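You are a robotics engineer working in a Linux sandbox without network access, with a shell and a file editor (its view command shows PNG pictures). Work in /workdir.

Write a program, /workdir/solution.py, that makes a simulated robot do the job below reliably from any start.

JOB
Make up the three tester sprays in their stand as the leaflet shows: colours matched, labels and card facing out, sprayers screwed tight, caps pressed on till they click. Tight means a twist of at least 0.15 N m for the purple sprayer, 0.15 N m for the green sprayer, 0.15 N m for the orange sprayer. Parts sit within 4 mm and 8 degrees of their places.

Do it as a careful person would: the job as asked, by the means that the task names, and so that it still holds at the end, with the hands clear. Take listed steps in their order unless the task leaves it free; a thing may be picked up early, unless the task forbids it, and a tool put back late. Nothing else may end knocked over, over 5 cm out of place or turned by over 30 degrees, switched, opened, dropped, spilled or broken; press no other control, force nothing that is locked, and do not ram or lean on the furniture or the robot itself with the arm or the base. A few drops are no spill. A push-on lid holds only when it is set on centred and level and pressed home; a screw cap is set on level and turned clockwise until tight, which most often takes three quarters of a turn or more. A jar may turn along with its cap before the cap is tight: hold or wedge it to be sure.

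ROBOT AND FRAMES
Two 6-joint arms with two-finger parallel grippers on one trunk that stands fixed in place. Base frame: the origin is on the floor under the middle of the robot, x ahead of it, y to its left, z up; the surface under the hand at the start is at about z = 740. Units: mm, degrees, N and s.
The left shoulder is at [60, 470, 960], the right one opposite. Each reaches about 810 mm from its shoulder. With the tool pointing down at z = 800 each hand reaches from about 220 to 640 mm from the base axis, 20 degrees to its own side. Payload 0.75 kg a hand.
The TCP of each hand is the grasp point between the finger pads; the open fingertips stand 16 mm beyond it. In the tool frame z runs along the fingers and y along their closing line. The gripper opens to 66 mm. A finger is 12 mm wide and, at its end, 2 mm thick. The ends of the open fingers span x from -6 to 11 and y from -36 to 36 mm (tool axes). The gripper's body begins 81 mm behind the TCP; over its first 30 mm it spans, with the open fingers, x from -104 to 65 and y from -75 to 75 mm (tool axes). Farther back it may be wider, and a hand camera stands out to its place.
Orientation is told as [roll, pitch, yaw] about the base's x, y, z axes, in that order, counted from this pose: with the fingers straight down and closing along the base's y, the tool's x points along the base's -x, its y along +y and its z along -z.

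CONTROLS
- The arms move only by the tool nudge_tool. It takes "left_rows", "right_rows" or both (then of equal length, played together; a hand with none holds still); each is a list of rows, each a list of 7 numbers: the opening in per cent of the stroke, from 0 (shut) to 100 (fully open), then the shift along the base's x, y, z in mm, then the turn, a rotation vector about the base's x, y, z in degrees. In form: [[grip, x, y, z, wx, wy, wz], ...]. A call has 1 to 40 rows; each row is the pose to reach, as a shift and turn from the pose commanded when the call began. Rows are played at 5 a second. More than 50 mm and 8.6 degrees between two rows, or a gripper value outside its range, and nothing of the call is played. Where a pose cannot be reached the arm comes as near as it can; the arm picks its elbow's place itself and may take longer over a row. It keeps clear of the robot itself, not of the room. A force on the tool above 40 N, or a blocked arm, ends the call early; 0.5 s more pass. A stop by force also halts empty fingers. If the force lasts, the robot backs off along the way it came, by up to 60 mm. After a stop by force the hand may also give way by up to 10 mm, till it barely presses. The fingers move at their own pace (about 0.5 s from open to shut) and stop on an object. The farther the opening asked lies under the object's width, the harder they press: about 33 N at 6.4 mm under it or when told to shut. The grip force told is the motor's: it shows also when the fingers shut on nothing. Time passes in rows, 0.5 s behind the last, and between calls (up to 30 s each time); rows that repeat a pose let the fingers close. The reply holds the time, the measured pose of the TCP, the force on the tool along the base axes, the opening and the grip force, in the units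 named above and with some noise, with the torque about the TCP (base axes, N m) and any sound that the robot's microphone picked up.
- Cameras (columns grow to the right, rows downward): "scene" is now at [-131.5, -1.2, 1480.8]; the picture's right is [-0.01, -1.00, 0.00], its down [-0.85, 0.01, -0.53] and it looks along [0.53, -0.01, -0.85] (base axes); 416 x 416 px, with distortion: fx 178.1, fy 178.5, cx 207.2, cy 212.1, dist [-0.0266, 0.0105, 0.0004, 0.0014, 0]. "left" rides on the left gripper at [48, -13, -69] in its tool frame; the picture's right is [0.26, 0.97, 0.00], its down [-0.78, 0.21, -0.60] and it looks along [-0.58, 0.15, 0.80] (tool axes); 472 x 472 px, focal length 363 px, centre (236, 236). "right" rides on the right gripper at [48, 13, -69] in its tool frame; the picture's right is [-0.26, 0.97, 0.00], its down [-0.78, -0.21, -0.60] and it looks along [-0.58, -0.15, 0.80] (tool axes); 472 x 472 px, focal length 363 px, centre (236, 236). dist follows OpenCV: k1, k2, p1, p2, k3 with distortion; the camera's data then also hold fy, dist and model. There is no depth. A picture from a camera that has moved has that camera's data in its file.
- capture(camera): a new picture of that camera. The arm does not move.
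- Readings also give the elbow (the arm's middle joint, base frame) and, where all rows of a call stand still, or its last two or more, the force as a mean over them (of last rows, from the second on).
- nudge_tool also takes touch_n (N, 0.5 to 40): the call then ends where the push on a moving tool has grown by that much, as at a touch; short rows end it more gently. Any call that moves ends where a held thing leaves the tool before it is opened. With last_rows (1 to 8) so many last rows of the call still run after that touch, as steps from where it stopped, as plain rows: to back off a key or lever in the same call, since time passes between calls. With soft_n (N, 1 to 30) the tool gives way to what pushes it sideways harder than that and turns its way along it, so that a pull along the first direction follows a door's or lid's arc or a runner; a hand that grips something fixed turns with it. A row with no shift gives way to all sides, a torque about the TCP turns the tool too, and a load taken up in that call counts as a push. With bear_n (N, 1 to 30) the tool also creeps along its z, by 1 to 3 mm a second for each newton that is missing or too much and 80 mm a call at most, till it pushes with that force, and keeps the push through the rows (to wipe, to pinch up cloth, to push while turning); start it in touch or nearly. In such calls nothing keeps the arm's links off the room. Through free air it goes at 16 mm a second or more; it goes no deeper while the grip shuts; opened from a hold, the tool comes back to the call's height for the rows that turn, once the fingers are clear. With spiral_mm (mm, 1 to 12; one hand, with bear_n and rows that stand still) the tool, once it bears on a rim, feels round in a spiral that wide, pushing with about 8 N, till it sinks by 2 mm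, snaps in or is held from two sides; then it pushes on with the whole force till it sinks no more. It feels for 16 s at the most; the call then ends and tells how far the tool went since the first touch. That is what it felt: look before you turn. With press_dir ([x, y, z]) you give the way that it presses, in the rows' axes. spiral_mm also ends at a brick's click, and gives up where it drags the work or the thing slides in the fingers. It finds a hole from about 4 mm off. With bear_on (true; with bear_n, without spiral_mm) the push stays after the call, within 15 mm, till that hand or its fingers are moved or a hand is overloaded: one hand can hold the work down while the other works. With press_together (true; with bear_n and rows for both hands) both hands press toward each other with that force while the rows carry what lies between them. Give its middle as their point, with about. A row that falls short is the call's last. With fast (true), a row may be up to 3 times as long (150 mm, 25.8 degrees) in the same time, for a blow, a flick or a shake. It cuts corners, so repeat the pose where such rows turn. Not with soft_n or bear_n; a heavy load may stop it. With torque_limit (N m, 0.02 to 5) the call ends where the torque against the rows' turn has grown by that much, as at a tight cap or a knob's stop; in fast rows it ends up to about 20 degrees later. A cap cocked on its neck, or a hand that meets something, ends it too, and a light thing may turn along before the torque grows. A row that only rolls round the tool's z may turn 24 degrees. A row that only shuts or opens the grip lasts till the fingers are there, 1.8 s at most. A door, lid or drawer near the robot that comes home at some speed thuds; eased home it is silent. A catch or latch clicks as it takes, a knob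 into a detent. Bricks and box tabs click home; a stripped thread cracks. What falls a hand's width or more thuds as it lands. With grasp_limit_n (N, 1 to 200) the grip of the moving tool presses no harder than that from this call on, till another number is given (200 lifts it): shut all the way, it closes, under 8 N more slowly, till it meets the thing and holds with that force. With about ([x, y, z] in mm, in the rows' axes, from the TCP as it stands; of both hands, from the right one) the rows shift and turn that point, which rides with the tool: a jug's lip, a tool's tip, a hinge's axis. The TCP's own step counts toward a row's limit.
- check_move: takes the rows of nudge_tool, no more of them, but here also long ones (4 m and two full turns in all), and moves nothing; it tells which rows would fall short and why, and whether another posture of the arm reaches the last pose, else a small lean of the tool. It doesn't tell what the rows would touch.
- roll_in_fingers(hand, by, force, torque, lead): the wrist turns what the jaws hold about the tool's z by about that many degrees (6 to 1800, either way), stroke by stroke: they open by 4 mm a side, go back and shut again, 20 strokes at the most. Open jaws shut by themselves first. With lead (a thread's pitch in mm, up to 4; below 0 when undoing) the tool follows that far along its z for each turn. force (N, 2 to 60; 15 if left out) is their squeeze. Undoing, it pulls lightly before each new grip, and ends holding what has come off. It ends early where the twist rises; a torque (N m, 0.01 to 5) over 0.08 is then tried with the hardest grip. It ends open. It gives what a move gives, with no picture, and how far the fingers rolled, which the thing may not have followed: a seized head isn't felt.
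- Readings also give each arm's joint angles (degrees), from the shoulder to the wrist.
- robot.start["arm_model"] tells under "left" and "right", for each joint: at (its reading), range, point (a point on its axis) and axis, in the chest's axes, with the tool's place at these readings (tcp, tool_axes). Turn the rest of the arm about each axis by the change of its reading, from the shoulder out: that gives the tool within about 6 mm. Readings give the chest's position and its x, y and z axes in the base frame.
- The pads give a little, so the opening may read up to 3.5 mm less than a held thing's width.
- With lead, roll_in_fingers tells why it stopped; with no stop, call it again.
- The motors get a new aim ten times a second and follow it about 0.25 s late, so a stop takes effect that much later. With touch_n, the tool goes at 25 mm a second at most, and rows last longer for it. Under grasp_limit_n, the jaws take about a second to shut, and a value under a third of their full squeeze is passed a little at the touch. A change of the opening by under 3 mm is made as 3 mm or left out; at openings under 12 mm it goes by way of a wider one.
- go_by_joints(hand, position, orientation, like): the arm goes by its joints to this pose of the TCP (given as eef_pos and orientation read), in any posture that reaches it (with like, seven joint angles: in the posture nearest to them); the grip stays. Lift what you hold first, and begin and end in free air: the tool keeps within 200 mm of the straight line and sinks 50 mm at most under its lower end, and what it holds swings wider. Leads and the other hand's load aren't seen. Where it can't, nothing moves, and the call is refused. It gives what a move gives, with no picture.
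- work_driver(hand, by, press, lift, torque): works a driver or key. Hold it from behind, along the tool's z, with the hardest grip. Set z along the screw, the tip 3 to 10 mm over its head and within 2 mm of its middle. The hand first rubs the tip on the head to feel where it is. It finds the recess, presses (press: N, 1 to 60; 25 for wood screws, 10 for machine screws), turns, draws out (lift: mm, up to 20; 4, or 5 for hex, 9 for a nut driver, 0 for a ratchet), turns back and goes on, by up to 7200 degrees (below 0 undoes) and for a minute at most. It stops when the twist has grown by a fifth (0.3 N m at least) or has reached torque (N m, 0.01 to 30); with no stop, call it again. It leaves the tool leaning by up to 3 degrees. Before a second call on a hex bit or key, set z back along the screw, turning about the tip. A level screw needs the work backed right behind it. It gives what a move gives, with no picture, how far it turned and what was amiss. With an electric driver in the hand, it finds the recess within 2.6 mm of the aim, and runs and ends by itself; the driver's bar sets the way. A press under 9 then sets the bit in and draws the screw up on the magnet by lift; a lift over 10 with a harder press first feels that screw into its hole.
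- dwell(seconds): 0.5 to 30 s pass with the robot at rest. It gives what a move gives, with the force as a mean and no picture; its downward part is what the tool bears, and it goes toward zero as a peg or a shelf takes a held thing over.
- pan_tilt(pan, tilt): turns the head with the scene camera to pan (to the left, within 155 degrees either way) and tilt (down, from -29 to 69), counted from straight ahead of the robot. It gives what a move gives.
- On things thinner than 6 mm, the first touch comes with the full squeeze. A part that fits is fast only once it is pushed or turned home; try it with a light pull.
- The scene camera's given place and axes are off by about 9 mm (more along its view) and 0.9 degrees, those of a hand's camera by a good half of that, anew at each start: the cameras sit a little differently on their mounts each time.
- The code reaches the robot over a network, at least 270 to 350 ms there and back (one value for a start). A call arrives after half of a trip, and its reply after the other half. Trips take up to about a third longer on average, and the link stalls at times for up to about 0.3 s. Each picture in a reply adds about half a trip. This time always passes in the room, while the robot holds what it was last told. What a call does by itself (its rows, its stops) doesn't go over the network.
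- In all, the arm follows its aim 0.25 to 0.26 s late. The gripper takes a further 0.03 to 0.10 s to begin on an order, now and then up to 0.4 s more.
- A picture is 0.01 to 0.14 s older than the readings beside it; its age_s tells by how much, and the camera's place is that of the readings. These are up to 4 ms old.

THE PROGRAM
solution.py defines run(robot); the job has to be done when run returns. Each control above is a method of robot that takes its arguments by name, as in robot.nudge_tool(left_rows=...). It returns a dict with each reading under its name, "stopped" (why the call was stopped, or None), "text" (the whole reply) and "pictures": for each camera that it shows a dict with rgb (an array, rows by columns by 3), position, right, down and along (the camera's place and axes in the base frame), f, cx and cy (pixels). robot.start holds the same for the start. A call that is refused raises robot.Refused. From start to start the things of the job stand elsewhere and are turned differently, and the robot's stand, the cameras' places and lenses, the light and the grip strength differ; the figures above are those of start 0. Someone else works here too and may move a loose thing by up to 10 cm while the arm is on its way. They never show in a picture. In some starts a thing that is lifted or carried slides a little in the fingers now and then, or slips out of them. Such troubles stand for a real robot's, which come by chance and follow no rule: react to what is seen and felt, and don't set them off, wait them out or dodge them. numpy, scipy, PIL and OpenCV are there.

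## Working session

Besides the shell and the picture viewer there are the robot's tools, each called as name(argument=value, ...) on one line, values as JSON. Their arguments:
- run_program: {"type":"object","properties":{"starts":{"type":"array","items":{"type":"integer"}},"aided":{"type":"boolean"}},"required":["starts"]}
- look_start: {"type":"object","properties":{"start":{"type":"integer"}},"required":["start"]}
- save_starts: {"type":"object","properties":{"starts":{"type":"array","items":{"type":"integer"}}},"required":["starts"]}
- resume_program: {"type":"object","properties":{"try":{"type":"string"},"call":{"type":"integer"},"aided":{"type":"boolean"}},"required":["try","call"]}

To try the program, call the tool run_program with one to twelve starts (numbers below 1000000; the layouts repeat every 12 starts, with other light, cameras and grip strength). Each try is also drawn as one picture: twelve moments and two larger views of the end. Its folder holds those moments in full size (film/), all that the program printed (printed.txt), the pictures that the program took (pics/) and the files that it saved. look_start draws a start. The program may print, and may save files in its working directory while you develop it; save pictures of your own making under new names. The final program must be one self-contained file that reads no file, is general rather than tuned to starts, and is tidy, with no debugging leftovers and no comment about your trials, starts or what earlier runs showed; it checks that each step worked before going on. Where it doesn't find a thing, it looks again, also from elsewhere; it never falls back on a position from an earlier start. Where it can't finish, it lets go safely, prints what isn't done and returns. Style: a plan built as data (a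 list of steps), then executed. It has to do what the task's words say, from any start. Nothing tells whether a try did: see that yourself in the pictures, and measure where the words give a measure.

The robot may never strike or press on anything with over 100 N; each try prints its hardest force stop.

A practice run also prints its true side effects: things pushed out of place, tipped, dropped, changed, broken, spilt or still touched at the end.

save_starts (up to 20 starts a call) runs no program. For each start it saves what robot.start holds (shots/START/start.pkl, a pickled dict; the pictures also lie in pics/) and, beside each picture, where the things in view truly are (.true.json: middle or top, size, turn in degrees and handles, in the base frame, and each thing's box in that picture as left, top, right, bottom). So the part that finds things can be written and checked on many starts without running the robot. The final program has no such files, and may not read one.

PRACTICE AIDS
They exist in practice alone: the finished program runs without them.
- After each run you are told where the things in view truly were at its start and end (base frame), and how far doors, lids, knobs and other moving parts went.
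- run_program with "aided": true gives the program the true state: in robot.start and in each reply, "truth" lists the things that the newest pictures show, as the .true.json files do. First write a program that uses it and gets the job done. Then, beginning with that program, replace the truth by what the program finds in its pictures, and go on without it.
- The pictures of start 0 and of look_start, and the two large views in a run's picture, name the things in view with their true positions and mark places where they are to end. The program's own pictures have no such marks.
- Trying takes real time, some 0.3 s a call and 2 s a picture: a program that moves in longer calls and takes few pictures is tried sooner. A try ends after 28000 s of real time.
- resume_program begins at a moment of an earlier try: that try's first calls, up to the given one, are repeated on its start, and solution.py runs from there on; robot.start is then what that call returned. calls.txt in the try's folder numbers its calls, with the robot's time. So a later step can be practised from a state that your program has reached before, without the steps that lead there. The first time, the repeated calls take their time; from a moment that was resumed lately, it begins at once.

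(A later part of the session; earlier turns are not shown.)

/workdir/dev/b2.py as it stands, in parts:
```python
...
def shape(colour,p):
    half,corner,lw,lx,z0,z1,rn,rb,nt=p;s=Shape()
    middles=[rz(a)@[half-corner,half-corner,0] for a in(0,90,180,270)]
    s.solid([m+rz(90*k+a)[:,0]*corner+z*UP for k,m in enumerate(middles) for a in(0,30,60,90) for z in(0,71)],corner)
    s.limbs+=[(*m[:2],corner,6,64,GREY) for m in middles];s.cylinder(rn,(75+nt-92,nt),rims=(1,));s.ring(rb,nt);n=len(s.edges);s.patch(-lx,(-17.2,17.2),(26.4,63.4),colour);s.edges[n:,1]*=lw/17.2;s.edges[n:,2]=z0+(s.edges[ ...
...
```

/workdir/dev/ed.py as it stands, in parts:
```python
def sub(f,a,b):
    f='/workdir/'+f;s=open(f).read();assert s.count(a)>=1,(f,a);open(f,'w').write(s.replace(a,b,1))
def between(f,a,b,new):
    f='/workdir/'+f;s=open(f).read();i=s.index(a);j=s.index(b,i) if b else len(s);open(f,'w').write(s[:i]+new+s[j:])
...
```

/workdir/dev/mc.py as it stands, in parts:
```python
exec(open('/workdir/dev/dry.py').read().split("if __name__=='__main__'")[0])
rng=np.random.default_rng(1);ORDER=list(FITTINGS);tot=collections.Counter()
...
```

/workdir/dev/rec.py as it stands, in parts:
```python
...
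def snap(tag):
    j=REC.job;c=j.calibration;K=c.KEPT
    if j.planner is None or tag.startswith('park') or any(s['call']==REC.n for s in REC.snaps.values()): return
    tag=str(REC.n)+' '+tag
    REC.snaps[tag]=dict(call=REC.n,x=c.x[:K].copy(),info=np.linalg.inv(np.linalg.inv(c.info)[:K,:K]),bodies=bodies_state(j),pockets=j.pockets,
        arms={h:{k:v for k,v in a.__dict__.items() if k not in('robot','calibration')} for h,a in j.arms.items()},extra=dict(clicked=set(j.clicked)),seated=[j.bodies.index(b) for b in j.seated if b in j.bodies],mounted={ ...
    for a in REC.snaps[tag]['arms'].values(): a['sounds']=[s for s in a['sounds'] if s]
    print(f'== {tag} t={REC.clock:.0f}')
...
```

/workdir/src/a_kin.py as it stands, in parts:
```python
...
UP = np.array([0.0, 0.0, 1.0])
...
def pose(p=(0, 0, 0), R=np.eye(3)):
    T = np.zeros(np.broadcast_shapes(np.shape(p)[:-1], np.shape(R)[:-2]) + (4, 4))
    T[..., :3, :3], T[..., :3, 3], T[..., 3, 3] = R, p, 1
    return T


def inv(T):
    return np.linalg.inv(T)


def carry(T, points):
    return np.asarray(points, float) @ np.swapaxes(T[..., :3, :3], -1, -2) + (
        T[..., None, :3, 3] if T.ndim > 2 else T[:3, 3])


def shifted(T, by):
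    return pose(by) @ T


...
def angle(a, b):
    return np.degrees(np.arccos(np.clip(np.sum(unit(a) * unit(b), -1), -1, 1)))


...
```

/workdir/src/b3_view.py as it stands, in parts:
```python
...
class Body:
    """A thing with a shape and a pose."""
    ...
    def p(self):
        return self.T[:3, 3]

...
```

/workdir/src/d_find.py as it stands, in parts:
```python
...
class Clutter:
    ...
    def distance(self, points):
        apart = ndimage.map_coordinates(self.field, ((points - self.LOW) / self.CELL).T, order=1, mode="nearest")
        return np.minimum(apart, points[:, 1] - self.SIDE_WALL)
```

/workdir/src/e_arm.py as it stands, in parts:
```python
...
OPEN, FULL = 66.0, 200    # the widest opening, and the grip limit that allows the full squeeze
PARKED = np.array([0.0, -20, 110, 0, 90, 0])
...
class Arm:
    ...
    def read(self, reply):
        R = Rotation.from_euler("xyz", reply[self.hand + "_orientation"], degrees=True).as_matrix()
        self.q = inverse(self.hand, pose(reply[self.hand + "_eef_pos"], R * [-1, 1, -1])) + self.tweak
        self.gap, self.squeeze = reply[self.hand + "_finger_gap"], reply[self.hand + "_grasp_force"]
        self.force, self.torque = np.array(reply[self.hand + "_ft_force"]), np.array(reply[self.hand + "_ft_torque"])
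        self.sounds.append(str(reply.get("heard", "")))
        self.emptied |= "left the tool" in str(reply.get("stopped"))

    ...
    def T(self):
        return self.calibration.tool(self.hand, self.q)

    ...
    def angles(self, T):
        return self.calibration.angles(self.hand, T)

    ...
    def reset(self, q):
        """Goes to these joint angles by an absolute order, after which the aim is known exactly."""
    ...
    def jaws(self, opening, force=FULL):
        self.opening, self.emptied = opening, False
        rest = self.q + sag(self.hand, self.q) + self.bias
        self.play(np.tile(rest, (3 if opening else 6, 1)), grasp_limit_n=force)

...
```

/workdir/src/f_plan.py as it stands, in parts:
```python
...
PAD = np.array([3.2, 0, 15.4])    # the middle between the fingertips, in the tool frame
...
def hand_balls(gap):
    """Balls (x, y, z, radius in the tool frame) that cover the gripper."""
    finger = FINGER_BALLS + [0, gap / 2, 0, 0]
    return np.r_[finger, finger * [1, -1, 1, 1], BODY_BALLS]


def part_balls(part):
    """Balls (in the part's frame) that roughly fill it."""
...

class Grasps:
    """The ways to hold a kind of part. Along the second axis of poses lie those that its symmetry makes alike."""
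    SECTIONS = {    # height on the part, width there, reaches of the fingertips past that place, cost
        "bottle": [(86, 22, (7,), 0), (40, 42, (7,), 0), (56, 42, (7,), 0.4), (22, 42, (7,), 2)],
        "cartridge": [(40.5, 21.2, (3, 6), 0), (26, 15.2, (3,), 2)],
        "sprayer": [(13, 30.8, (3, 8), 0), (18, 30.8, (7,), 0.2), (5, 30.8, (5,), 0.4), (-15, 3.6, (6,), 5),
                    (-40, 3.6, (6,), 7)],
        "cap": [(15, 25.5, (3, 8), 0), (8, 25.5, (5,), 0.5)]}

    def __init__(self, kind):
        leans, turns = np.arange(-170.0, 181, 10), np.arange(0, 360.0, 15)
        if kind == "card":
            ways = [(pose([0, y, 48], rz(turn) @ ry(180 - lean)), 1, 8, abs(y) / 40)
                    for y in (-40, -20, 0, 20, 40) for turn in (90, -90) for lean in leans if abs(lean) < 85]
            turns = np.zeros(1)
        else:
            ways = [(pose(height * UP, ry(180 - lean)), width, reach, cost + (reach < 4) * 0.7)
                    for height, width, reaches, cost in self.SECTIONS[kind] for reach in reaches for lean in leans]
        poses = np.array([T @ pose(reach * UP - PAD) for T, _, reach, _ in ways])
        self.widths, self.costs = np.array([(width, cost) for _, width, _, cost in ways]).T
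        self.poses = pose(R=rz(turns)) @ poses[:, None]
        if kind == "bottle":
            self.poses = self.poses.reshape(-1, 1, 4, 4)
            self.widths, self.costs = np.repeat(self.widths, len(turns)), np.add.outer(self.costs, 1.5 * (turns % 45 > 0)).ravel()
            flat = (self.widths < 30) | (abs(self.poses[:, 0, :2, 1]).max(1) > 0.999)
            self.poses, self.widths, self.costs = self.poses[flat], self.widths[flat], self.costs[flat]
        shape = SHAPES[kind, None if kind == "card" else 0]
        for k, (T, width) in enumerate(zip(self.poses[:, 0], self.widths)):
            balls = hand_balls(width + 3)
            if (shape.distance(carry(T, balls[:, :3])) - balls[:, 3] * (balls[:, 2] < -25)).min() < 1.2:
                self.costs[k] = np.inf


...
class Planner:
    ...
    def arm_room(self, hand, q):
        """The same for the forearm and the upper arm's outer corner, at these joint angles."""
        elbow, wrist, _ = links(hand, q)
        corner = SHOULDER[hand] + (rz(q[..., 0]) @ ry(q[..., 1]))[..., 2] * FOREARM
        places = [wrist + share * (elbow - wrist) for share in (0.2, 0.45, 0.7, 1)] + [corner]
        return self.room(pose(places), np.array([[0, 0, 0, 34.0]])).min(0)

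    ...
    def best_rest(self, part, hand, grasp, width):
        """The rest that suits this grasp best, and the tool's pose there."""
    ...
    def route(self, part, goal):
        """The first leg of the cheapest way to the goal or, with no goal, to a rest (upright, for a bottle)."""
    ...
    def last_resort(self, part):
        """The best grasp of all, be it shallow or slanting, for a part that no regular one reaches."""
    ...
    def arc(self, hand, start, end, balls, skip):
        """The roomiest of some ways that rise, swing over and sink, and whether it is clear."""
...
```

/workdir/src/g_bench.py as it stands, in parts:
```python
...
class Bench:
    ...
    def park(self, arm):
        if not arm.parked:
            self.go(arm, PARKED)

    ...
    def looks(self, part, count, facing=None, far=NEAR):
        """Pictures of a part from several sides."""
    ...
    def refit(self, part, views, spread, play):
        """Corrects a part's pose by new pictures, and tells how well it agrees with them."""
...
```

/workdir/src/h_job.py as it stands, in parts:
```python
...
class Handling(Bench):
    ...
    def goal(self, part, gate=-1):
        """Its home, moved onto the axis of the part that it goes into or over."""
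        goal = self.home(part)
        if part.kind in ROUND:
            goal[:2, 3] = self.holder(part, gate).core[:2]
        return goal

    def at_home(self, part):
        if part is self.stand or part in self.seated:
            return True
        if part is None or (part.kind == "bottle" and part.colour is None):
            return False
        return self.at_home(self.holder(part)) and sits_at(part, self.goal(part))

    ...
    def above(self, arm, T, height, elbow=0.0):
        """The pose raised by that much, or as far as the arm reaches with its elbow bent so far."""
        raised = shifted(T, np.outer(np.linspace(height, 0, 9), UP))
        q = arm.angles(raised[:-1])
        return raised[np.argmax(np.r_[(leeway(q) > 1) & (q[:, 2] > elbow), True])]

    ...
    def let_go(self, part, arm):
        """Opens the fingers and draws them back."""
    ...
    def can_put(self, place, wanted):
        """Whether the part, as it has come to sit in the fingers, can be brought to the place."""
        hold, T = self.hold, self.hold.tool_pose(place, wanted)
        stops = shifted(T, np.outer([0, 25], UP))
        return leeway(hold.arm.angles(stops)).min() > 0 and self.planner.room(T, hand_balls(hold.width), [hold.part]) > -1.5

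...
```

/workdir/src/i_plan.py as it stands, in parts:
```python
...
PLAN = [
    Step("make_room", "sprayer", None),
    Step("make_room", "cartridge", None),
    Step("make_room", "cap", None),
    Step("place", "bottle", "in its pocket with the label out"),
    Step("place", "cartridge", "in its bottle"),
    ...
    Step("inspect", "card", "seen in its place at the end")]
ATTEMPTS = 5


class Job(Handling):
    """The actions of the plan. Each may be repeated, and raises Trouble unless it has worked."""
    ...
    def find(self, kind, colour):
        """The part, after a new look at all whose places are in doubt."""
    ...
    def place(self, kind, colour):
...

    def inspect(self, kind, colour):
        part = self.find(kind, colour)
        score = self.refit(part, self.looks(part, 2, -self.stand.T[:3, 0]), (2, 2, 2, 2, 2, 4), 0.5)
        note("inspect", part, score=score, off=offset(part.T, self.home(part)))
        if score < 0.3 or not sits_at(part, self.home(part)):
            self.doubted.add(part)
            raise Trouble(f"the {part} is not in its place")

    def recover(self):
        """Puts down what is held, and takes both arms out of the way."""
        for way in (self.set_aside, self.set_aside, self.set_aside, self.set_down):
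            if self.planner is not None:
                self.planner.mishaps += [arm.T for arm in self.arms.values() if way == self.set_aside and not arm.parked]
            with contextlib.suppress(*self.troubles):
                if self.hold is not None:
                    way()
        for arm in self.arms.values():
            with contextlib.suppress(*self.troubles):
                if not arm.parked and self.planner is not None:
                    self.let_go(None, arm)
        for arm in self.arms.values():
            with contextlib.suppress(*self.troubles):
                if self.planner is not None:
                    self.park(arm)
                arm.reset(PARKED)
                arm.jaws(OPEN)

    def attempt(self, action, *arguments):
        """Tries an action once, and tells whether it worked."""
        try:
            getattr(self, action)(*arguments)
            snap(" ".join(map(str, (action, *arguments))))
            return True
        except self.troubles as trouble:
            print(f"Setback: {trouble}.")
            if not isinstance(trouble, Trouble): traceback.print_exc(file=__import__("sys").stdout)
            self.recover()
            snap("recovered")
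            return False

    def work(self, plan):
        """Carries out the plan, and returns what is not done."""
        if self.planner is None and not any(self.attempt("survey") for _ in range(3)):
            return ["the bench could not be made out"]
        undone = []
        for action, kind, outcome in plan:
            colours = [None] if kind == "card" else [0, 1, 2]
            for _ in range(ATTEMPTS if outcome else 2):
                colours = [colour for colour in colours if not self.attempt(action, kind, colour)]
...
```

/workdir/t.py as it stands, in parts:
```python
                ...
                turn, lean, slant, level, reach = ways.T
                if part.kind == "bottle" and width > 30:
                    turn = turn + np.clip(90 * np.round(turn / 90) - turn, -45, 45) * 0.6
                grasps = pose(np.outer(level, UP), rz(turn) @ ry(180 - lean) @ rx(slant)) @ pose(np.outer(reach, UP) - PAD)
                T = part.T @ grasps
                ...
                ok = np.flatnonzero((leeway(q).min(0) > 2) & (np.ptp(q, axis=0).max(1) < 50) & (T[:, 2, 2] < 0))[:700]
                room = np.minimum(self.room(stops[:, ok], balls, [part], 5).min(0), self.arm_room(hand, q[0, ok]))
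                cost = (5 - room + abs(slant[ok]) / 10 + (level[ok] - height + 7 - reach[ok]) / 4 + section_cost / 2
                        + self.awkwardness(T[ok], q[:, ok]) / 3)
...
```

```bash
cd /workdir && cat src/g_bench.py dev/rec.py dev/full.py dev/dry.py dev/ed.py
```

```text
# ----------------------------------------------------------------- looking

TOUR = {
    "left": [(-51, 14, 82, 1, 106, -4), (-29, 22, 78, 38, 76, 39), (-37, 34, 58, 35, 70, 66), (-13, 14, 85, 11, 60, 90),
             (2, 0, 109, -8, 56, 142), (-50, -4, 115, 41, 51, 124), (-68, 28, 71, 35, 63, 146), (-56, 35, 62, 40, 58, 134),
             (-49, 50, 35, 37, 67, 145), (-38, 29, 66, 34, 69, 148), (-51, -10, 117, 8, 80, 39), (-52, 30, 63, -4, 78, -16),
             (-41, 31, 56, -1, 77, -4), (-32, 41, 48, 8, 59, -55), (-31, 28, 66, 20, 68, -111), (-34, 38, 61, -35, 61, -119)],
    "right": [(43, -13, 124, -14, 83, 8), (23, 37, 56, -35, 105, -81), (41, 29, 69, -31, 61, -154), (63, 37, 56, -44, 93, -108),
              (63, 30, 70, -7, 109, 2), (44, 33, 58, -17, 83, 7), (12, 29, 66, 37, 72, 95), (30, 48, 45, 30, 52, 141),
              (5, 40, 52, 25, 64, 159), (-8, 42, 48, 36, 66, 143), (-15, 26, 73, 26, 61, 133), (19, 1, 112, 35, 56, 110),
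              (1, -5, 115, 28, 69, 77), (-5, 20, 83, 6, 101, -13)]}


class Bench:
    """What the robot knows of the bench, and how it finds that out."""

    def __init__(self, robot):
        self.calibration, self.bodies, self.doubted, self.seated = Calibration(), [], set(), set()
        self.arms = {hand: Arm(robot, hand, self.calibration) for hand in HANDS}
        self.planner = self.stand = self.pockets = None
        self.searches = collections.Counter()

    def get(self, kind, colour=None):
        return next((b for b in self.bodies if (b.kind, b.colour) == (kind, colour)), None)

    def besides(self, part):
        return [b for b in self.bodies if b is not part]

    def other(self, arm):
        return self.arms[HANDS[arm.hand == HANDS[0]]]

    def go(self, arm, q, part=None, grasp=None):
        """Takes an arm, and the part that it holds, to these joint angles."""
        balls, other = hand_balls(max(arm.gap, arm.opening)), self.other(arm)
        if part is not None:
            held = part_balls(part)
            balls = np.r_[balls, np.c_[carry(inv(grasp), held[:, :3]), held[:, 3]]]
        path, clear = self.planner.beside(other.bodies(other.q)).way(arm.hand, arm.q, q, balls, [part])
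        if not clear and q is not PARKED:
            raise Trouble(f"the {arm.hand} arm has no clear way")
        arm.follow(path)

    def park(self, arm):
        if not arm.parked:
            self.go(arm, PARKED)

    def travel(self, arm, q, part=None, grasp=None):
        """Goes there once the other arm is out of the way."""
        self.park(self.other(arm))
        self.go(arm, q, part, grasp)

    def look(self, arm):
        view, other = arm.look(), self.other(arm)
        view.other_arm = other.bodies(other.q)
        return view

    def tour(self):
        """Pictures of the whole bench."""
        views = []
        for arm in self.arms.values():
            for q in [*np.array(TOUR[arm.hand], float), PARKED]:
                if self.planner is None:
                    arm.follow([q])
                else:
                    self.travel(arm, q)
                views += [arm.look()] if q is not PARKED else []
        return views

    def survey(self):
        """Calibrates the cameras and finds the things."""
        self.bodies.clear()
        for arm in self.arms.values():
            arm.reset(PARKED)
        views = self.tour()
        self.calibration.take_in(views)
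        cloud = self.calibration.from_features()
        place = outline_places(views, SHAPES["stand", None], [POCKET_TOP], np.arange(-30, 31, 3.0))[0][1]
        self.stand = Body("stand", None, place)
        fit(self.stand, views, [], (4, 4, 4, 0.5, 0.5, 3))
        yaw = heading(self.stand.T[:3, 0])
        self.stand.T = pose([*self.stand.p[:2], TABLE], rz(yaw))
        self.calibration.from_edges(self.stand, [], (10, 7, 5, 3, 2, 2))
        self.bodies.append(self.stand)
        for kind, level in (("high rack", 60), ("low rack", 22)):
            rack, score = find_fixture(views, kind, level, yaw + np.array([-4, 0, 4]), self.bodies)
            self.bodies += [rack] * int(score > 0.5)
        merit, foot, card = find_card(views, self.bodies)
        note("card", card, merit=merit)
        self.bodies += [foot, card] * int(merit > 1.45)
        self.pockets = read_pockets(views, self.stand, self.bodies)
        self.stand.shape = stand_shape(self.pockets)
        bottles = [bottle for score, bottle in find_bottles(views, self.bodies, standing_bottles(views))[:3] if score > 0.35]
        self.bodies += bottles
        for bottle in bottles:
            self.refit(bottle, views, (1, 1, 0.7, 0.3, 0.3, 8), 0)
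        for colour in range(3):
            self.bodies += [part for merit, part in guess_round_parts(views, colour, ROUND, self.bodies) if merit > 1.2]
        clutter = Clutter(views, carry(self.calibration.trunk(), cloud), self.bodies)
        self.planner = Planner(self.calibration, self.bodies, clutter)
        self.calibration.take_in([])

    def looks(self, part, count, facing=None, far=NEAR):
        """Pictures of a part from several sides."""
        views, points = [], carry(part.T, part.shape.edges[::4, :3])
        for _ in range(count):
            hand, q = self.planner.viewpoint(part, points, self.arms, [v.eye for v in views], facing, far)
            self.travel(self.arms[hand], q)
            if self.arms[hand].opening < OPEN:
                self.arms[hand].jaws(OPEN)
            views.append(self.arms[hand].look())
        return views

    def refit(self, part, views, spread, play):
        """Corrects a part's pose by new pictures, and tells how well it agrees with them."""
        believed = part.T
        score = fit(part, views, self.bodies, spread, WIDE, play)
        for shift in np.r_[np.eye(3), -np.eye(3), np.outer([-2, -3, -4.5], UP)] * 2 * spread[:3] if score < 0.55 else ():
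            other = part.at(shifted(believed, shift))
            better = fit(other, views, self.besides(part), spread, WIDE, play)
            if better > score + 0.06:
                score, part.T = better, other.T
        if part.kind == "bottle" and score > 0.25 and read_label(views, part, self.bodies):
            score = fit(part, views, self.bodies, spread, WIDE[2:], play)
        if part.kind == "cap" and score > 0.3 and part.p[2] < TABLE + 90 and looks_reversed(views, part, self.bodies):
            part.T = end_for_end(part).T
        if part.kind == "cartridge" and part.axis[2] < 0.9:
            turned = end_for_end(part)
            if fit(turned, views, self.besides(part), spread, WIDE, play) > score + 0.05:
                part.T = turned.T
        return score

    def confirm(self, part):
        """Measures a part in new pictures, and strikes it from the known ones unless they show it. Returns the pictures."""
        self.doubted.discard(part)
        self.seated.discard(part)
        self.bodies[:] = self.besides(part) + [part]
        views = self.looks(part, 3)
        score = self.refit(part, views, (3, 3, 3, 4, 4, 6), 0.5)
        note("locate", part, score=score)
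        if score < 0.36:
            self.bodies.remove(part)
        return views

    def spot(self, kind, colour, views):
        """Adds such a part to the known ones if the views show it anywhere and a closer look bears that out."""
        if kind == "bottle":
            places = standing_bottles(views) + lying_bottles(views, self.bodies)
            guesses = [bottle for score, bottle in find_bottles(views, self.bodies, places)
                       if score > 0.25 and self.planner.clutter.distance(bottle.core[None]) > 0]
        elif kind == "card":
            merit, foot, card = find_card(views, self.besides(self.get("foot")))
            guesses = [card] * int(merit > 1.45)
            if guesses:
                self.bodies[:] = self.besides(self.get("foot")) + [foot]
        else:
            guesses = [part for merit, part in guess_round_parts(views, colour, (kind,), self.bodies) if merit > 1.1]
        for part in guesses[:3]:
            note("spotted", part)
            with contextlib.suppress(Trouble):
                self.confirm(part)
            if part in self.bodies:
                return True
        return False

    def search(self, kind, colour):
        """Looks for a part on the whole bench, then closely round each thing that may hide it, then patch by patch."""
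        self.searches[kind, colour] += 1
        hiders = [b for b in self.bodies if b.kind in ("stand", "high rack", "low rack", "foot")]
        patches = [Body("bottle", None, pose([x, y, TABLE])) for x in (720, 290, 500) for y in range(290, -600, -210)]
        sights = [self.tour] + [functools.partial(self.looks, place, 5) for place in hiders] + [
            functools.partial(self.looks, place, 4, far=FAR) for place in patches]
        for sight in sights if self.searches[kind, colour] <= 2 else ():
            with contextlib.suppress(Trouble), self.planner.keeping_high():
                if self.spot(kind, colour, sight()):
                    self.searches[kind, colour] = 0
                    return
        raise Trouble(f"the {Body(kind, colour, pose())} is nowhere to be seen")

    def locate(self, part):
        """Looks where a part was last, and then round that place."""
        below = part.at(pose([*part.p[:2], TABLE]))
        with self.planner.keeping_high():
            views = self.confirm(part)
            if part not in self.bodies:
                self.spot(part.kind, part.colour, views + self.looks(below, 4, far=FAR))

# ---- dev recorder
import pickle,time,traceback,base64,zlib
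np.set_printoptions(precision=1,suppress=True,linewidth=200)
class Capped(BaseException): pass
class Rec:
    def __init__(s,robot):
        global REC
        REC=s;s.robot=robot;s.Refused=robot.Refused;s.start=robot.start;s.log=[('start',{},s.slim(robot.start),0)];s.t0=time.time();s.looks=[];s.snaps={};s.truth=None;s.job=None;s.base=0;s.clock=0
    def slim(s,o):
        o={k:v for k,v in o.items() if k not in('pictures','arm_model')}
        if 'text' in o: o['text']='\n'.join(l for l in o['text'].split('\n') if l.split(':')[0] not in o and 'joints allow' not in l)
        return o
    def __getattr__(s,name):
        def call(**k):
            if len(s.log)>CAP: raise Capped()
            try: o=getattr(s.robot,name)(**k)
            except s.Refused as e:
                s.log.append((name,k,{'refused':str(e)},time.time()-s.t0));raise
            s.log.append((name,k,s.slim(o),time.time()-s.t0));s.truth=o.get('truth') if name=='capture' else None;s.clock=o.get('clock',s.clock)
            if s.log[-1][2].get('text','').strip() and name!='capture': print('   [%d] >>'%s.n,s.log[-1][2]['text'].strip()[:300].replace('\n',' / '))
            if o.get('stopped'): print('   [%d] stopped:'%s.n,o['stopped'])
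            if 'heard' in o: print('   [%d] heard'%s.n,o['heard'])
            return o
        return call
    @property
    def n(s): return s.base+len(s.log)-1
    def save(s): pickle.dump(dict(log=s.log,looks=s.looks,snaps=s.snaps,field=s.job.planner.clutter.field.astype(np.float16) if s.job and s.job.planner else None),open('log.pkl','wb'))
def bodies_state(job): return [(b.kind,b.colour,b.T.copy()) for b in job.bodies]
def snap(tag):
    j=REC.job;c=j.calibration;K=c.KEPT
    if j.planner is None or tag.startswith('park') or any(s['call']==REC.n for s in REC.snaps.values()): return
    tag=str(REC.n)+' '+tag
    REC.snaps[tag]=dict(call=REC.n,x=c.x[:K].copy(),info=np.linalg.inv(np.linalg.inv(c.info)[:K,:K]),bodies=bodies_state(j),pockets=j.pockets,
        arms={h:{k:v for k,v in a.__dict__.items() if k not in('robot','calibration')} for h,a in j.arms.items()},extra=dict(clicked=set(j.clicked)),seated=[j.bodies.index(b) for b in j.seated if b in j.bodies],mounted={c:j.bodies.index(b) for c,b in j.mounted.items() if b in j.bodies},doubted=[j.bodies.index(b) for b in j.doubted if b in j.bodies])
    for a in REC.snaps[tag]['arms'].values(): a['sounds']=[s for s in a['sounds'] if s]
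    print(f'== {tag} t={REC.clock:.0f}')
def restore(job,blob):
    S,filled=pickle.loads(zlib.decompress(base64.b64decode(blob)));c=job.calibration;c.x=np.array(S['x']);c.mean=c.x.copy();c.info=np.array(S['info']);REC.base=S['call']
    job.bodies[:]=[Body(k,col,np.array(T)) for k,col,T in S['bodies']];job.stand=job.bodies[0];job.pockets=S['pockets'];job.__dict__.update(S['extra']);job.doubted={job.bodies[i] for i in S['doubted']};job.seated={job.bodies[i] for i in S.get("seated",[])};job.stand.shape=stand_shape(job.pockets);job.mounted={c:job.bodies[i] for c,i in S.get('mounted',{}).items()}
    for h,a in job.arms.items(): a.__dict__.update(S['arms'][h])
    C=Clutter.__new__(Clutter);C.field=ndimage.distance_transform_edt(~filled,10.)-5;job.planner=Planner(c,job.bodies,C)
_look=Arm.look
def look(arm):
    v=_look(arm);REC.looks.append(dict(call=REC.n,hand=v.hand,gap=v.gap,T=v.T.copy(),tool=v.tool.copy(),bodies=bodies_state(REC.job),truth=REC.truth));return v
Arm.look=look
TNAMES={**{('bottle',i):b+' tester bottle' for i,b in enumerate(('lavender','lime','sandal'))},('card',None):'tester card',
 **{(k,i):c+n for i,c in enumerate(COLOURS) for n,k in((' scent cartridge','cartridge'),(' sprayer','sprayer'),(' spray cap','cap'))}}
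def note(what,part=None,**k):
    s=f'[{REC.n}] {what} {part or ""} '+' '.join(f'{a}={v:.2f}' if isinstance(v,(float,np.floating)) else f'{a}={v}' for a,v in k.items())
    for t in REC.truth or []:
        if part is not None and t['name']==TNAMES.get((part.kind,part.colour)):
            s+=f" TRUE mine-{part.middle-t['centre']} tilt {t['tilt']}/{angle(part.axis,UP):.1f} yaw {t['yaw']:.0f}"+(f"/{wrap(heading(part.T[:3,0])-90):.0f}" if part.kind in('bottle','card') else '')
    print(s)
def tr(part):
    for t in REC.log[-1][2].get('truth') or []:
        if t['name']==TNAMES.get((part.kind,part.colour)): return f"{t['centre']} y{t['yaw']:.0f} t{t['tilt']}"
def run(robot):
  import io,sys
  r=Rec(robot);plan=PLAN;out=sys.stdout;sys.stdout=open('out.txt','w',1)
  try:
    j=r.job=Job(r)
    if BLOB:
        restore(j,BLOB);plan=PLAN[FIRST:]
    undone=j.work(plan[:LAST])
  except Capped: undone=['CAPPED']
  except Exception: undone=['CRASH'];traceback.print_exc(file=sys.stdout)
  finally: r.save();sys.stdout.close();sys.stdout=out
  print('UNDONE',undone,'setbacks',open('out.txt').read().count('Setback'))
exec(open('/workdir/dev/lk.py').read().split("if __name__")[0])
import traceback
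OUT=[]
def note(what,part=None,**k):
    if what=='route': OUT.append(f"{str(part)[0]}{part.kind[:3]}:{k['cost']:.0f}{k['hand'][0]}{k['lean']:.0f}"+('' if k['to'][2]>TABLE+5 and abs(k['to'][2]-755)>4 else '>'))
def snap(t): pass
def tr(p): pass
class Fake:
    start={h+k:v for h in HANDS for k,v in(('_orientation',[0,0,0]),('_eef_pos',[300,0,1000]),('_finger_gap',66),('_grasp_force',0),('_ft_force',[0,0,0]),('_ft_torque',[0,0,0]))};start['text']='';Refused=KeyError
def load(run,call=None,cls=None):
    D=pickle.load(open(f'/workdir/dev/sv/{run}.pkl' if call is None else f'/workdir/runs/{run}/log.pkl','rb'));S=[s for s in D['snaps'].values() if call in(None,s['call'])][0]
    j=(cls or Dry)(Fake);c=j.calibration;c.x=np.array(S['x']);j.bodies[:]=[Body(k,col,np.array(T)) for k,col,T in S['bodies']];j.stand=j.bodies[0];j.pockets=S['pockets']
    C=Clutter.__new__(Clutter);C.field=D['field'].astype(float);j.planner=Planner(c,j.bodies,C)
    for a in j.arms.values(): a.q=PARKED.copy()
    j.truth={}
    for e in D['log'][:S['call']+1]:
        for t in e[2].get('truth') or []:
            if t['name'] in NAMES: j.truth[NAMES[t['name']]]=t
    return j
class Dry(Job):
    def take(s,part,leg): s.hold=Hold(s.arms[leg.hand],part,leg.first if leg.last is None else leg.last);s.hold.width=leg.width
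    def put(s,place,wanted,final=0): s.hold.part.T=place;s.hold=None
    def set_aside(s): h=s.hold;s.put(*s.planner.best_rest(h.part,h.arm.hand,h.grasp,h.width),None)
    def screw(s,k,c): p=s.place(k,c);h,g=s.planner.stroke(p);OUT.append(f'T{h[0]}{5*len(g)-5}')
    def click(s,k,c): s.planner.poke(s.place(k,c))
    def inspect(s,*a): pass
    def recover(s): s.doubted.clear()
    def park(s,a): pass
    def identify(s,b):
        (k,c),t=min(((n,t) for n,t in s.truth.items() if n[0]=='bottle'),key=lambda x:norm(b.middle-x[1]['centre']));b.colour=c;b.shape=SHAPES[k,c];b.T=pose(b.p,truepose(t)[:3,:3])
    def search(s,k,c): s.bodies.append(Body(k,c,truepose(s.truth[k,c])))
if __name__=='__main__':
  for st in sys.argv[2:]:
    j=load(f'019_start{st}');L=int(st)%12
    if sys.argv[1]=='see':
        o=[]
        for n,t in j.truth.items():
            b=j.get(*n)
            if b is None: o.append(f'MISSING {n} {t["centre"]}');continue
            e=norm(b.middle-t['centre']);a=abs(angle(b.axis,UP)-t['tilt']);y=abs(wrap(heading(b.T[:3,0])-90-t['yaw'])) if n[0] in('bottle','card') else 0
            if e>6.5 or a>7 or y>7: o.append(f'{b} off {e:.0f} {a:.0f} {y:.0f}')
        print(L,len(j.bodies),[str(b) for b in j.bodies if b.colour is None][1:],j.pockets,o)
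    else:
        OUT.clear();t=time.time();ATTEMPTS=2;u=j.work(PLAN);print(L,'%.0fs'%(time.time()-t),' '.join(OUT),u,flush=True)
def sub(f,a,b):
    f='/workdir/'+f;s=open(f).read();assert s.count(a)>=1,(f,a);open(f,'w').write(s.replace(a,b,1))
def between(f,a,b,new):
    f='/workdir/'+f;s=open(f).read();i=s.index(a);j=s.index(b,i) if b else len(s);open(f,'w').write(s[:i]+new+s[j:])
A,B1,B2,B3,C,D,E,F,G,H,I=['src/'+n+'.py' for n in 'a_kin b1_shape b2_models b3_view c_calib d_find e_arm f_plan g_bench h_job i_plan'.split()]
```

```bash
cd /workdir && cat > /tmp/e1.py <<'EOF'
exec(open('dev/ed.py').read())
sub(F,"""                if part.kind == "bottle" and width > 30:
                    turn = turn + np.clip(90 * np.round(turn / 90) - turn, -45, 45) * 0.6
""","""                if part.kind == "bottle" and width > 30:
                    turn, slant = 90 * np.round(turn / 90), slant / 3
""")
sub(F,"""                room = np.minimum(self.room(stops[:, ok], balls, [part], 5).min(0), self.arm_room(hand, q[0, ok]))
""","""                ok = ok[play_round(part.shape, grasps[ok], width + 7) > 0]
                room = np.minimum(self.room(stops[:, ok], balls, [part], 5).min(0), self.arm_room(hand, q[0, ok]))
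""")
sub(F,"""class Grasps:
""",'''def play_round(shape, grasps, gap):
    """For each grasp, how far the hand stays from the part itself with its fingers that far apart."""
    balls = hand_balls(gap)
    apart = shape.distance(carry(grasps, balls[:, :3]).reshape(-1, 3)).reshape(-1, len(balls))
    return (apart - balls[:, 3] * (balls[:, 2] < -25)).min(1)


class Grasps:
''')
between(F,"""            balls = hand_balls(width + 3)
            if (shape""","""                self.costs[k] = np.inf""","""            if play_round(shape, T, width + 3) < 1.2:
""")
between(I,"    def inspect(self","        score = self.refit(part, self.looks(part, 2","""    def inspect(self, kind, colour):
        part = self.place(kind, colour) if kind == "card" else self.find(kind, colour)
""")
between(I,"    def recover(self)",None,'''    def recover(self):
        """Puts down what is held, and takes both arms out of the way."""
        busy = [arm for arm in self.arms.values() if self.planner is not None and not arm.parked]
        for arm in busy:
            self.planner.mishaps.append(arm.T)
        for way in (self.set_aside, self.set_aside, self.set_aside, self.set_down):
            with contextlib.suppress(*self.troubles):
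                if self.hold is not None:
                    way()
        for arm in busy:
            with contextlib.suppress(*self.troubles):
                if not arm.parked:
                    self.let_go(None, arm)
        for arm in self.arms.values():
            with contextlib.suppress(*self.troubles):
                if self.planner is not None:
                    self.park(arm)
                arm.reset(PARKED)
                arm.jaws(OPEN)

    def attempt(self, action, *arguments):
        """Tries an action once, and tells whether it worked."""
        try:
            getattr(self, action)(*arguments)
            snap(" ".join(map(str, (action, *arguments))))
            return True
        except self.troubles as trouble:
            print(f"Setback: {trouble}.")
            if not isinstance(trouble, Trouble): traceback.print_exc(file=__import__("sys").stdout)
            self.recover()
            snap("recovered")
            return False

    def patient(self):
        return max(arm.clock for arm in self.arms.values()) < PATIENCE

    def work(self, plan):
        """Carries out the plan up to the first step that cannot be done, and returns what is not done."""
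        if self.planner is None and not any(self.attempt("survey") for _ in range(3)):
            return ["the bench could not be made out"]
        undone = []
        for action, kind, outcome in plan:
            colours = [None] if kind == "card" else [0, 1, 2]
            for tries in range(0 if undone else ATTEMPTS if outcome else 2):
                if not tries or self.patient():
                    colours = [colour for colour in colours if not self.attempt(action, kind, colour)]
            undone += [f"the {Body(kind, colour, pose())} is not {outcome}" for colour in colours if outcome]
        for arm in self.arms.values():
            self.attempt("park", arm)
        return undone


def run(robot):
    undone = Job(robot).work(PLAN)
    print("Not done: " + "; ".join(undone) + "." if undone else "The three testers are made up.")
''')
sub(I,"ATTEMPTS = 5\n","ATTEMPTS = 5\nPATIENCE = 5000    # seconds after which a failed step is no longer repeated\n")
sub(E,"        self.gap, self.squeeze = reply[","        self.clock = reply[\"clock\"]\n        self.gap, self.squeeze = reply[")
sub('dev/dry.py',"start['text']=''","start['text']='';start['clock']=0")
sub('dev/dry.py',"    def inspect(s,*a)","    def can_put(s,*a): return True\n    def inspect(s,*a)")
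sub('dev/dry.py',"    if what=='route'","    if what=='last resort': OUT.append(f\"LR{k['cost']:.1f}{k['hand']}\")\n    if what=='route'")
EOF
python3 /tmp/e1.py && grep -n "def run" dev/*.py src/*.py; (python3 dev/dry.py plan 72 73 74 75 76 77 > /tmp/d1.txt 2>&1 &); python3 dev/dry.py plan 78 79 80 81 82 83 > /tmp/d2.txt 2>&1; sleep 5; cat /tmp/d1.txt /tmp/d2.txt
```

```text
dev/e1.py:1:def run(robot):
dev/e2.py:11:def run(robot):
dev/e3.py:2:def run(robot):
dev/e4.py:1:def run(robot):
dev/e5.py:5:def run(robot):
dev/e6.py:1:def run(robot):
dev/e7.py:1:def run(robot):
dev/e8.py:9:def run(robot):
dev/full.py:1:def run(robot):
src/i_plan.py:192:def run(robot):
0 21s pbot:6l30 gbot:10l50 obot:11l10> obot:6r10 pcar:9r40 gcar:8r20 ocar:16l40> ocar:8r10 pspr:8r50 Tl75 gspr:10r70 Tr100 ospr:9r70 Tr125 pcap:8l30 gcap:7r20 ocap:7r10 ccar:9r50 []
1 24s ospr:13r100> pbot:6l30 gbot:13l40 obot:12l10> obot:6r10 pcar:9l30 gcar:8r20 ocar:8r10 pspr:18r110> pspr:8l50 Tl100 gspr:16r100> gspr:8r60 Tr100 ospr:9r50 Tr125 pcap:8r40 gcap:10l40 ocap:7r10 ccar:9r50 []
2 24s pbot:12l10> pbot:6l30 gbot:13l20> gbot:6r20 obot:12l0> obot:6r30 pcar:9r30 gcar:9r30 ocar:8r10 pspr:9r60 Tl75 gspr:9r50 Tr100 ospr:9r50 Tr125 pcap:8l30 gcap:9r30 ocap:7r10 ccar:8r40 []
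3 28s gspr:9r100> pbot:6r20 gbot:14l40> gbot:6r0 obot:6r0 pcar:8l30 gcar:8r10 ocar:8r0 pspr:12r80 Tr125 gspr:11r70 Tr125 ospr:23r130> ospr:8r50 Tr125 pcap:8l30 gcap:7r10 ocap:8r30 ccar:6r20 []
4 29s ospr:7r110> pbot:6l20 gbot:13l30> gbot:6r20 obot:13l30> obot:6r20 pcar:8l20 gcar:13r10 ocar:14r90 pspr:11r70 Tl100 gspr:17r120> gspr:9l60 Tr125 ospr:9r50 Tr125 pcap:7l20 gcap:8l40 ocap:12l50 ccar:7r30 []
5 24s pbot:12r0> pbot:6l30 gbot:14l30> gbot:6r20 obot:10r50 pcar:9r40 gcar:21r80 gcar:11r70 ocar:14l30> ocar:8r10 pspr:9r70 Tl75 gspr:7r20 Tr100 ospr:8r50 Tr125 pcap:8l30 gcap:9l50 ocap:10r40 ccar:9r50 []
6 30s pbot:7l30 gbot:infl170> LR2.9left gbot:12l0> gbot:6r20 obot:11l10> obot:6r10 pcar:10r40 gcar:8r20 ocar:8r10 pspr:12r60 Tl75 gspr:8r50 Tr100 ospr:9r80 Tr125 pcap:8l30 gcap:7r20 ocap:13l0> ocap:7r10 ccar:9r50 []
7 36s pbot:6l30 gbot:infl170> LR4.2right gbot:7r30 obot:13r60 pcar:9r40 gcar:8r20 ocar:8r20 pspr:9r70 Tl75 gspr:9r60 Tr100 ospr:20r110> ospr:8r50 Tr125 pcap:8l30 gcap:7r20 ocap:14l30> ocap:7r10 ccar:9r50 []
8 27s pcar:8r20> pbot:7r20 gbot:21l50> gbot:5r10 obot:10r60 pcar:8r10 gcar:8r0 ocar:8r0 pspr:12r80 Tr125 gspr:12r70 Tr125 ospr:16r60 Tr125 pcap:7r0 gcap:6r0 ocap:6r0 ccar:6r0 []
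9 23s pbot:7l30 gbot:12l30> gbot:6r20 obot:9r0 pcar:11r40 gcar:8r20 ocar:8r10 pspr:13r70 Tl75 gspr:14r70 Tr100 ospr:23r70> ospr:8r50 Tr125 pcap:8l30 gcap:9l50 ocap:7r20 ccar:9r40 []
10 25s pbot:6l20 gbot:7l40 obot:6r30 pcar:9r30 gcar:8r10 ocar:8r10 pspr:10r60 Tl125 gspr:16r100> gspr:8r60 Tr125 ospr:9r70 Tr125 pcap:12r30 gcap:7r10 ocap:10l50 ccar:7r30 []
11 37s gspr:17r80> gcap:infl170> LR8.0right pbot:12l0> pbot:6r30 gbot:12r50 obot:6r20 pcar:8r10 gcar:8r0 ocar:12r10 pspr:9r70 Tr125 gspr:8r70 Tr125 ospr:8r50 Tr125 pcap:9l40 gcap:6r0 ocap:15l30> ocap:6r10 ccar:6r10 []
```

```bash
cd /workdir && grep -n "==" runs/025_start103/out.txt | head; sed -n 1,40p runs/025_start103/out.txt | cut -c1-220 | head -45
```

```text
2:== 64 survey t=117
15:== 98 place bottle 0 t=201
25:== 125 recovered t=252
39:== 182 place bottle 2 t=396
51:== 392 recovered t=1049
53:== 396 recovered t=1055
55:== 400 recovered t=1061
57:== 404 recovered t=1067
71:== 442 place cartridge 0 t=1130
73:== 455 recovered t=1160
[64] card card merit=2.08
== 64 survey t=117
[64] route purple bottle cost=6.41 hand=left lean=30.00 to=[550.7  13.1 746. ]
[68] approach purple bottle score=0.81 latest=0.79 n=119 moved=[ 1.7 -0.3 -1.  -0.1 -0.8 -2.6] TRUE mine-[ 1.6 -1.4  0. ] tilt 0/0.5 yaw -32/-34
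[73] measure purple bottle k=1 score=0.85 both=0 moved=[-5.3  0.6  3.4 -0.1 -0.2  0.8] shift=[0. 0. 0.] gap=21.30 TRUE mine-[ 1.8 -1.3  1. ] tilt 0/0.6 yaw -33/-35
[77] measure purple bottle k=0 score=0.89 both=[0.8, 0.77] moved=[ 0.7  0.3 -0.5 -0.5  0.2 -0.4] shift=[ 0.1  0.  -0.6] gap=21.00 TRUE mine-[ 1.  -2.1 -0. ] tilt 0/0.1 yaw -88/-90
[83] measure purple bottle k=0 score=0.90 both=[0.8, 0.78] moved=[-0.1 -0.1 -0.1 -0.  -0.1 -0.1] shift=[0.1 0.1 0. ] gap=21.00 TRUE mine-[ 0.8 -1.5  0.3] tilt 1/0.3 yaw -89/-90
[88] down  height=20.00 off=[-0.9  1.1 -1.3] force=[-3.7  3.4 -0.2]
[89] down  height=14.00 off=[-0.5  0.9 -0.9] force=[ 0.9 -0.8  0.4]
[90] down  height=5.75 off=[-1.1  0.9 -0.5] force=[-0.3 -0.9  0.5]
[91] down  height=-2.50 off=[-0.5  0.4  2.5] force=[-4.1  3.2  5.2]
[93] measure purple bottle k=0 score=0.89 both=[0.8, 0.75] moved=[-0.2 -0.1  0.2 -0.  -0.1 -0.1] shift=[ 0.2 -0.  -0.2] gap=21.00 TRUE mine-[ 0.8 -2.1  0. ] tilt 0/0.2 yaw -89/-90
[93] seated purple bottle miss=[ 0.1 -0.2  0.3] TRUE mine-[ 0.8 -2.1  0. ] tilt 0/0.2 yaw -89/-90
[98] put purple bottle score=0.85 off=[-0.2 -0.   0.3] lean=0.37 TRUE mine-[ 0.7 -1.8  0.3] tilt 0/0.4 yaw -89/-88
== 98 place bottle 0 t=201
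[98] route green bottle cost=inf hand=left lean=170.00 to=[638.3 -11.4 740. ] TRUE mine-[-0.1 -1.7  0. ] tilt 0/0.9 yaw 17/13
[98] last resort green bottle cost=3.68 hand=right TRUE mine-[-0.1 -1.7  0. ] tilt 0/0.9 yaw 17/13
[103] approach green bottle score=0.84 latest=0.73 n=65 moved=[ 0.3 -0.3 -0.  -0.2 -0.4  0.2] TRUE mine-[-0.2 -1.9  0. ] tilt 0/0.5 yaw 17/14
[109] measure green bottle k=1 score=0.66 both=0 moved=[-0.9 -9.8  2.2  3.7 -0.7 -6.1] shift=[0. 0. 0.] gap=21.30 TRUE mine-[-0.4 -2.6 -0.4] tilt 11/10.6 yaw 20/15
[110] measure green bottle k=0 score=0.82 both=0 moved=[-0.3  0.   0.4 -0.1 -0.1 -0.1] shift=[0. 0. 0.] gap=21.30 TRUE mine-[ 0.1 -2.2 -0.8] tilt 11/10.7 yaw 20/16
Setback: the right arm has no clear way.
[112] measure green bottle k=0 score=0.83 both=0 moved=[-1.1 -0.6  1.3 -1.5 -0.1 -2.3] shift=[0. 0. 0.] gap=21.30 TRUE mine-[ 0.9 -2.6 -1.2] tilt 11/10.5 yaw 20/18
[114] measure green bottle k=0 score=0.86 both=0 moved=[ 0.1  0.7 -0.  -1.2  0.2 -0.8] shift=[0. 0. 0.] gap=21.30 TRUE mine-[ 1.1 -2.  -0.8] tilt 11/10.7 yaw 20/20
[116] measure green bottle k=0 score=0.87 both=0 moved=[-0.7  0.4  0.8 -0.8 -0.4 -0.5] shift=[0. 0. 0.] gap=21.30 TRUE mine-[ 1.5 -1.4 -0.7] tilt 11/10.9 yaw 20/20
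== 125 recovered t=252
[134] locate green bottle score=0.22 TRUE mine-[-51.8  -6.   48. ] tilt 42/15.4 yaw -14/19
[145] route orange bottle cost=10.98 hand=right lean=60.00 to=[ 550.  -136.9  746. ] TRUE mine-[ 1.  -2.   0.4] tilt 0/0.5 yaw -5/-6
[150] approach orange bottle score=0.75 latest=0.62 n=95 moved=[ 0.9  0.2 -1.2 -0.2 -0.1 -0.3] TRUE mine-[ 1.7 -1.7 -0.8] tilt 0/0.3 yaw -5/-6
[156] measure orange bottle k=0 score=0.87 both=0 moved=[ 1.   0.3 -1.6 -0.3  1.7 -0.1] shift=[0. 0. 0.] gap=21.00 TRUE mine-[ 0.5 -1.9 -0.4] tilt 0/1.9 yaw -8/-6
[162] measure orange bottle k=0 score=0.84 both=[0.76, 0.77] moved=[-1.  -1.2  1.8  3.4 -1.4  1.1] shift=[ 0.5  0.3 -0.7] gap=21.00 TRUE mine-[ 0.6 -1.5 -1. ] tilt 2/1.6 yaw -93/-94
[168] measure orange bottle k=0 score=0.86 both=[0.77, 0.76] moved=[-0.1  0.1  0.3 -0.9 -0.1 -0.3] shift=[ 0.   0.4 -0.4] gap=21.00 TRUE mine-[ 0.4 -2.1 -1.4] tilt 0/0.2 yaw -89/-90
[172] down  height=20.00 off=[0.4 0.  1.8] force=[-1.9 -1.1  1.1]
[173] down  height=14.00 off=[ 0.1 -0.9  1.3] force=[0.1 0.6 0.4]
[174] down  height=5.75 off=[ 0.1 -1.6 -0.2] force=[-2.1 -1.9  1.1]
[175] down  height=-2.50 off=[ 1.3 -0.9  3.7] force=[-0.7 -1.6  4.6]
[177] measure orange bottle k=0 score=0.84 both=[0.78, 0.75] moved=[ 0.6 -0.2 -1.1  0.3  0.8 -0.1] shift=[0.4 0.2 0.1] gap=21.00 TRUE mine-[ 0.6 -1.8 -0.6] tilt 0/0.6 yaw -89/-90
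[177] seated orange bottle miss=[-1.2 -0.4 -0.7] TRUE mine-[ 0.6 -1.8 -0.6] tilt 0/0.6 yaw -89/-90
[182] put orange bottle score=0.79 off=[-0.5  0.1 -0.2] lean=0.13 TRUE mine-[ 0.5 -1.8 -0.2] tilt 0/0.1 yaw -89/-90
== 182 place bottle 2 t=396
[284] spotted bottle 
```

```bash
cd /workdir && cat > /tmp/t1.py <<'EOF'
import sys; sys.argv=['x']
exec(open('dev/dry.py').read().split("if __name__")[0]+'\n'+"if False"+open('dev/dry.py').read().split("if __name__")[1].split('\n')[0].replace("=='__main__'","")+" pass") if False else None
EOF
cat > /tmp/t1.py <<'EOF'
import sys
src=open('/workdir/dev/dry.py').read()
exec(src[:src.rindex("if __name__")])
for run,call in (('025_start103',98),('025_start102',97)):
    j=load(run,call)
    for b in j.bodies:
        if b.kind=='bottle' and not j.at_home(b):
            t=time.time();leg=j.planner.route(b,j.goal(b) if b.colour is not None else None)
            print(run,b,b.p.round(),'tilt',round(angle(b.axis,UP)),'route',leg.cost)
            if leg.cost==np.inf:
                leg=j.planner.last_resort(b);print(' LR',leg.cost,leg.hand,leg.width,time.time()-t)
                if leg.cost<np.inf:
                    arm=j.arms[leg.hand];T=b.T@leg.first
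                    print('  lean',angle(T[:3,2],-UP),'q',arm.angles(T).round(),'pad',carry(leg.first,PAD))
                    Tl=j.above(arm,T,45);q=arm.angles(Tl);print('  lift',Tl[2,3]-T[2,3])
                    rest=j.planner.best_rest(b,leg.hand,leg.first,leg.width);print('  rest',None if rest is None else rest[0][:3,3])
                    held=part_balls(b);balls=np.r_[hand_balls(leg.width),np.c_[carry(inv(leg.first),held[:,:3]),held[:,3]]]
                    qe=arm.angles(shifted(rest[1],24*UP))
                    print('  arc',j.planner.arc(leg.hand,q,qe,balls,[b])[1],'way',j.planner.way(leg.hand,q,qe,balls,[b])[1])
EOF
python3 /tmp/t1.py
```

```text
025_start103 green bottle [638. -11. 740.] tilt 1 route inf
 LR 4.2268246318872515 right 22 15.207744121551514
  lean 45.40020034484476 q [38. 65. 36.  4. 34. 19.] pad [ 1.4  -2.7  87.04]
  lift 45.0
  rest [350. -80. 740.]
  arc True way True
025_start103 orange bottle [529. 122. 740.] tilt 0 route 11.828666134908335
025_start102 bottle [768. 276. 740.] tilt 0 route inf
 LR 2.847285914313275 left 22 5.621535301208496
  lean 51.13870167045912 q [-21.  68.  34.  38.  42. -33.] pad [ 5.4  -0.04 82.07]
  lift 45.0
  rest [350.  40. 740.]
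  arc True way True
025_start102 orange bottle [534. 171. 740.] tilt 1 route 11.360168196967152
```

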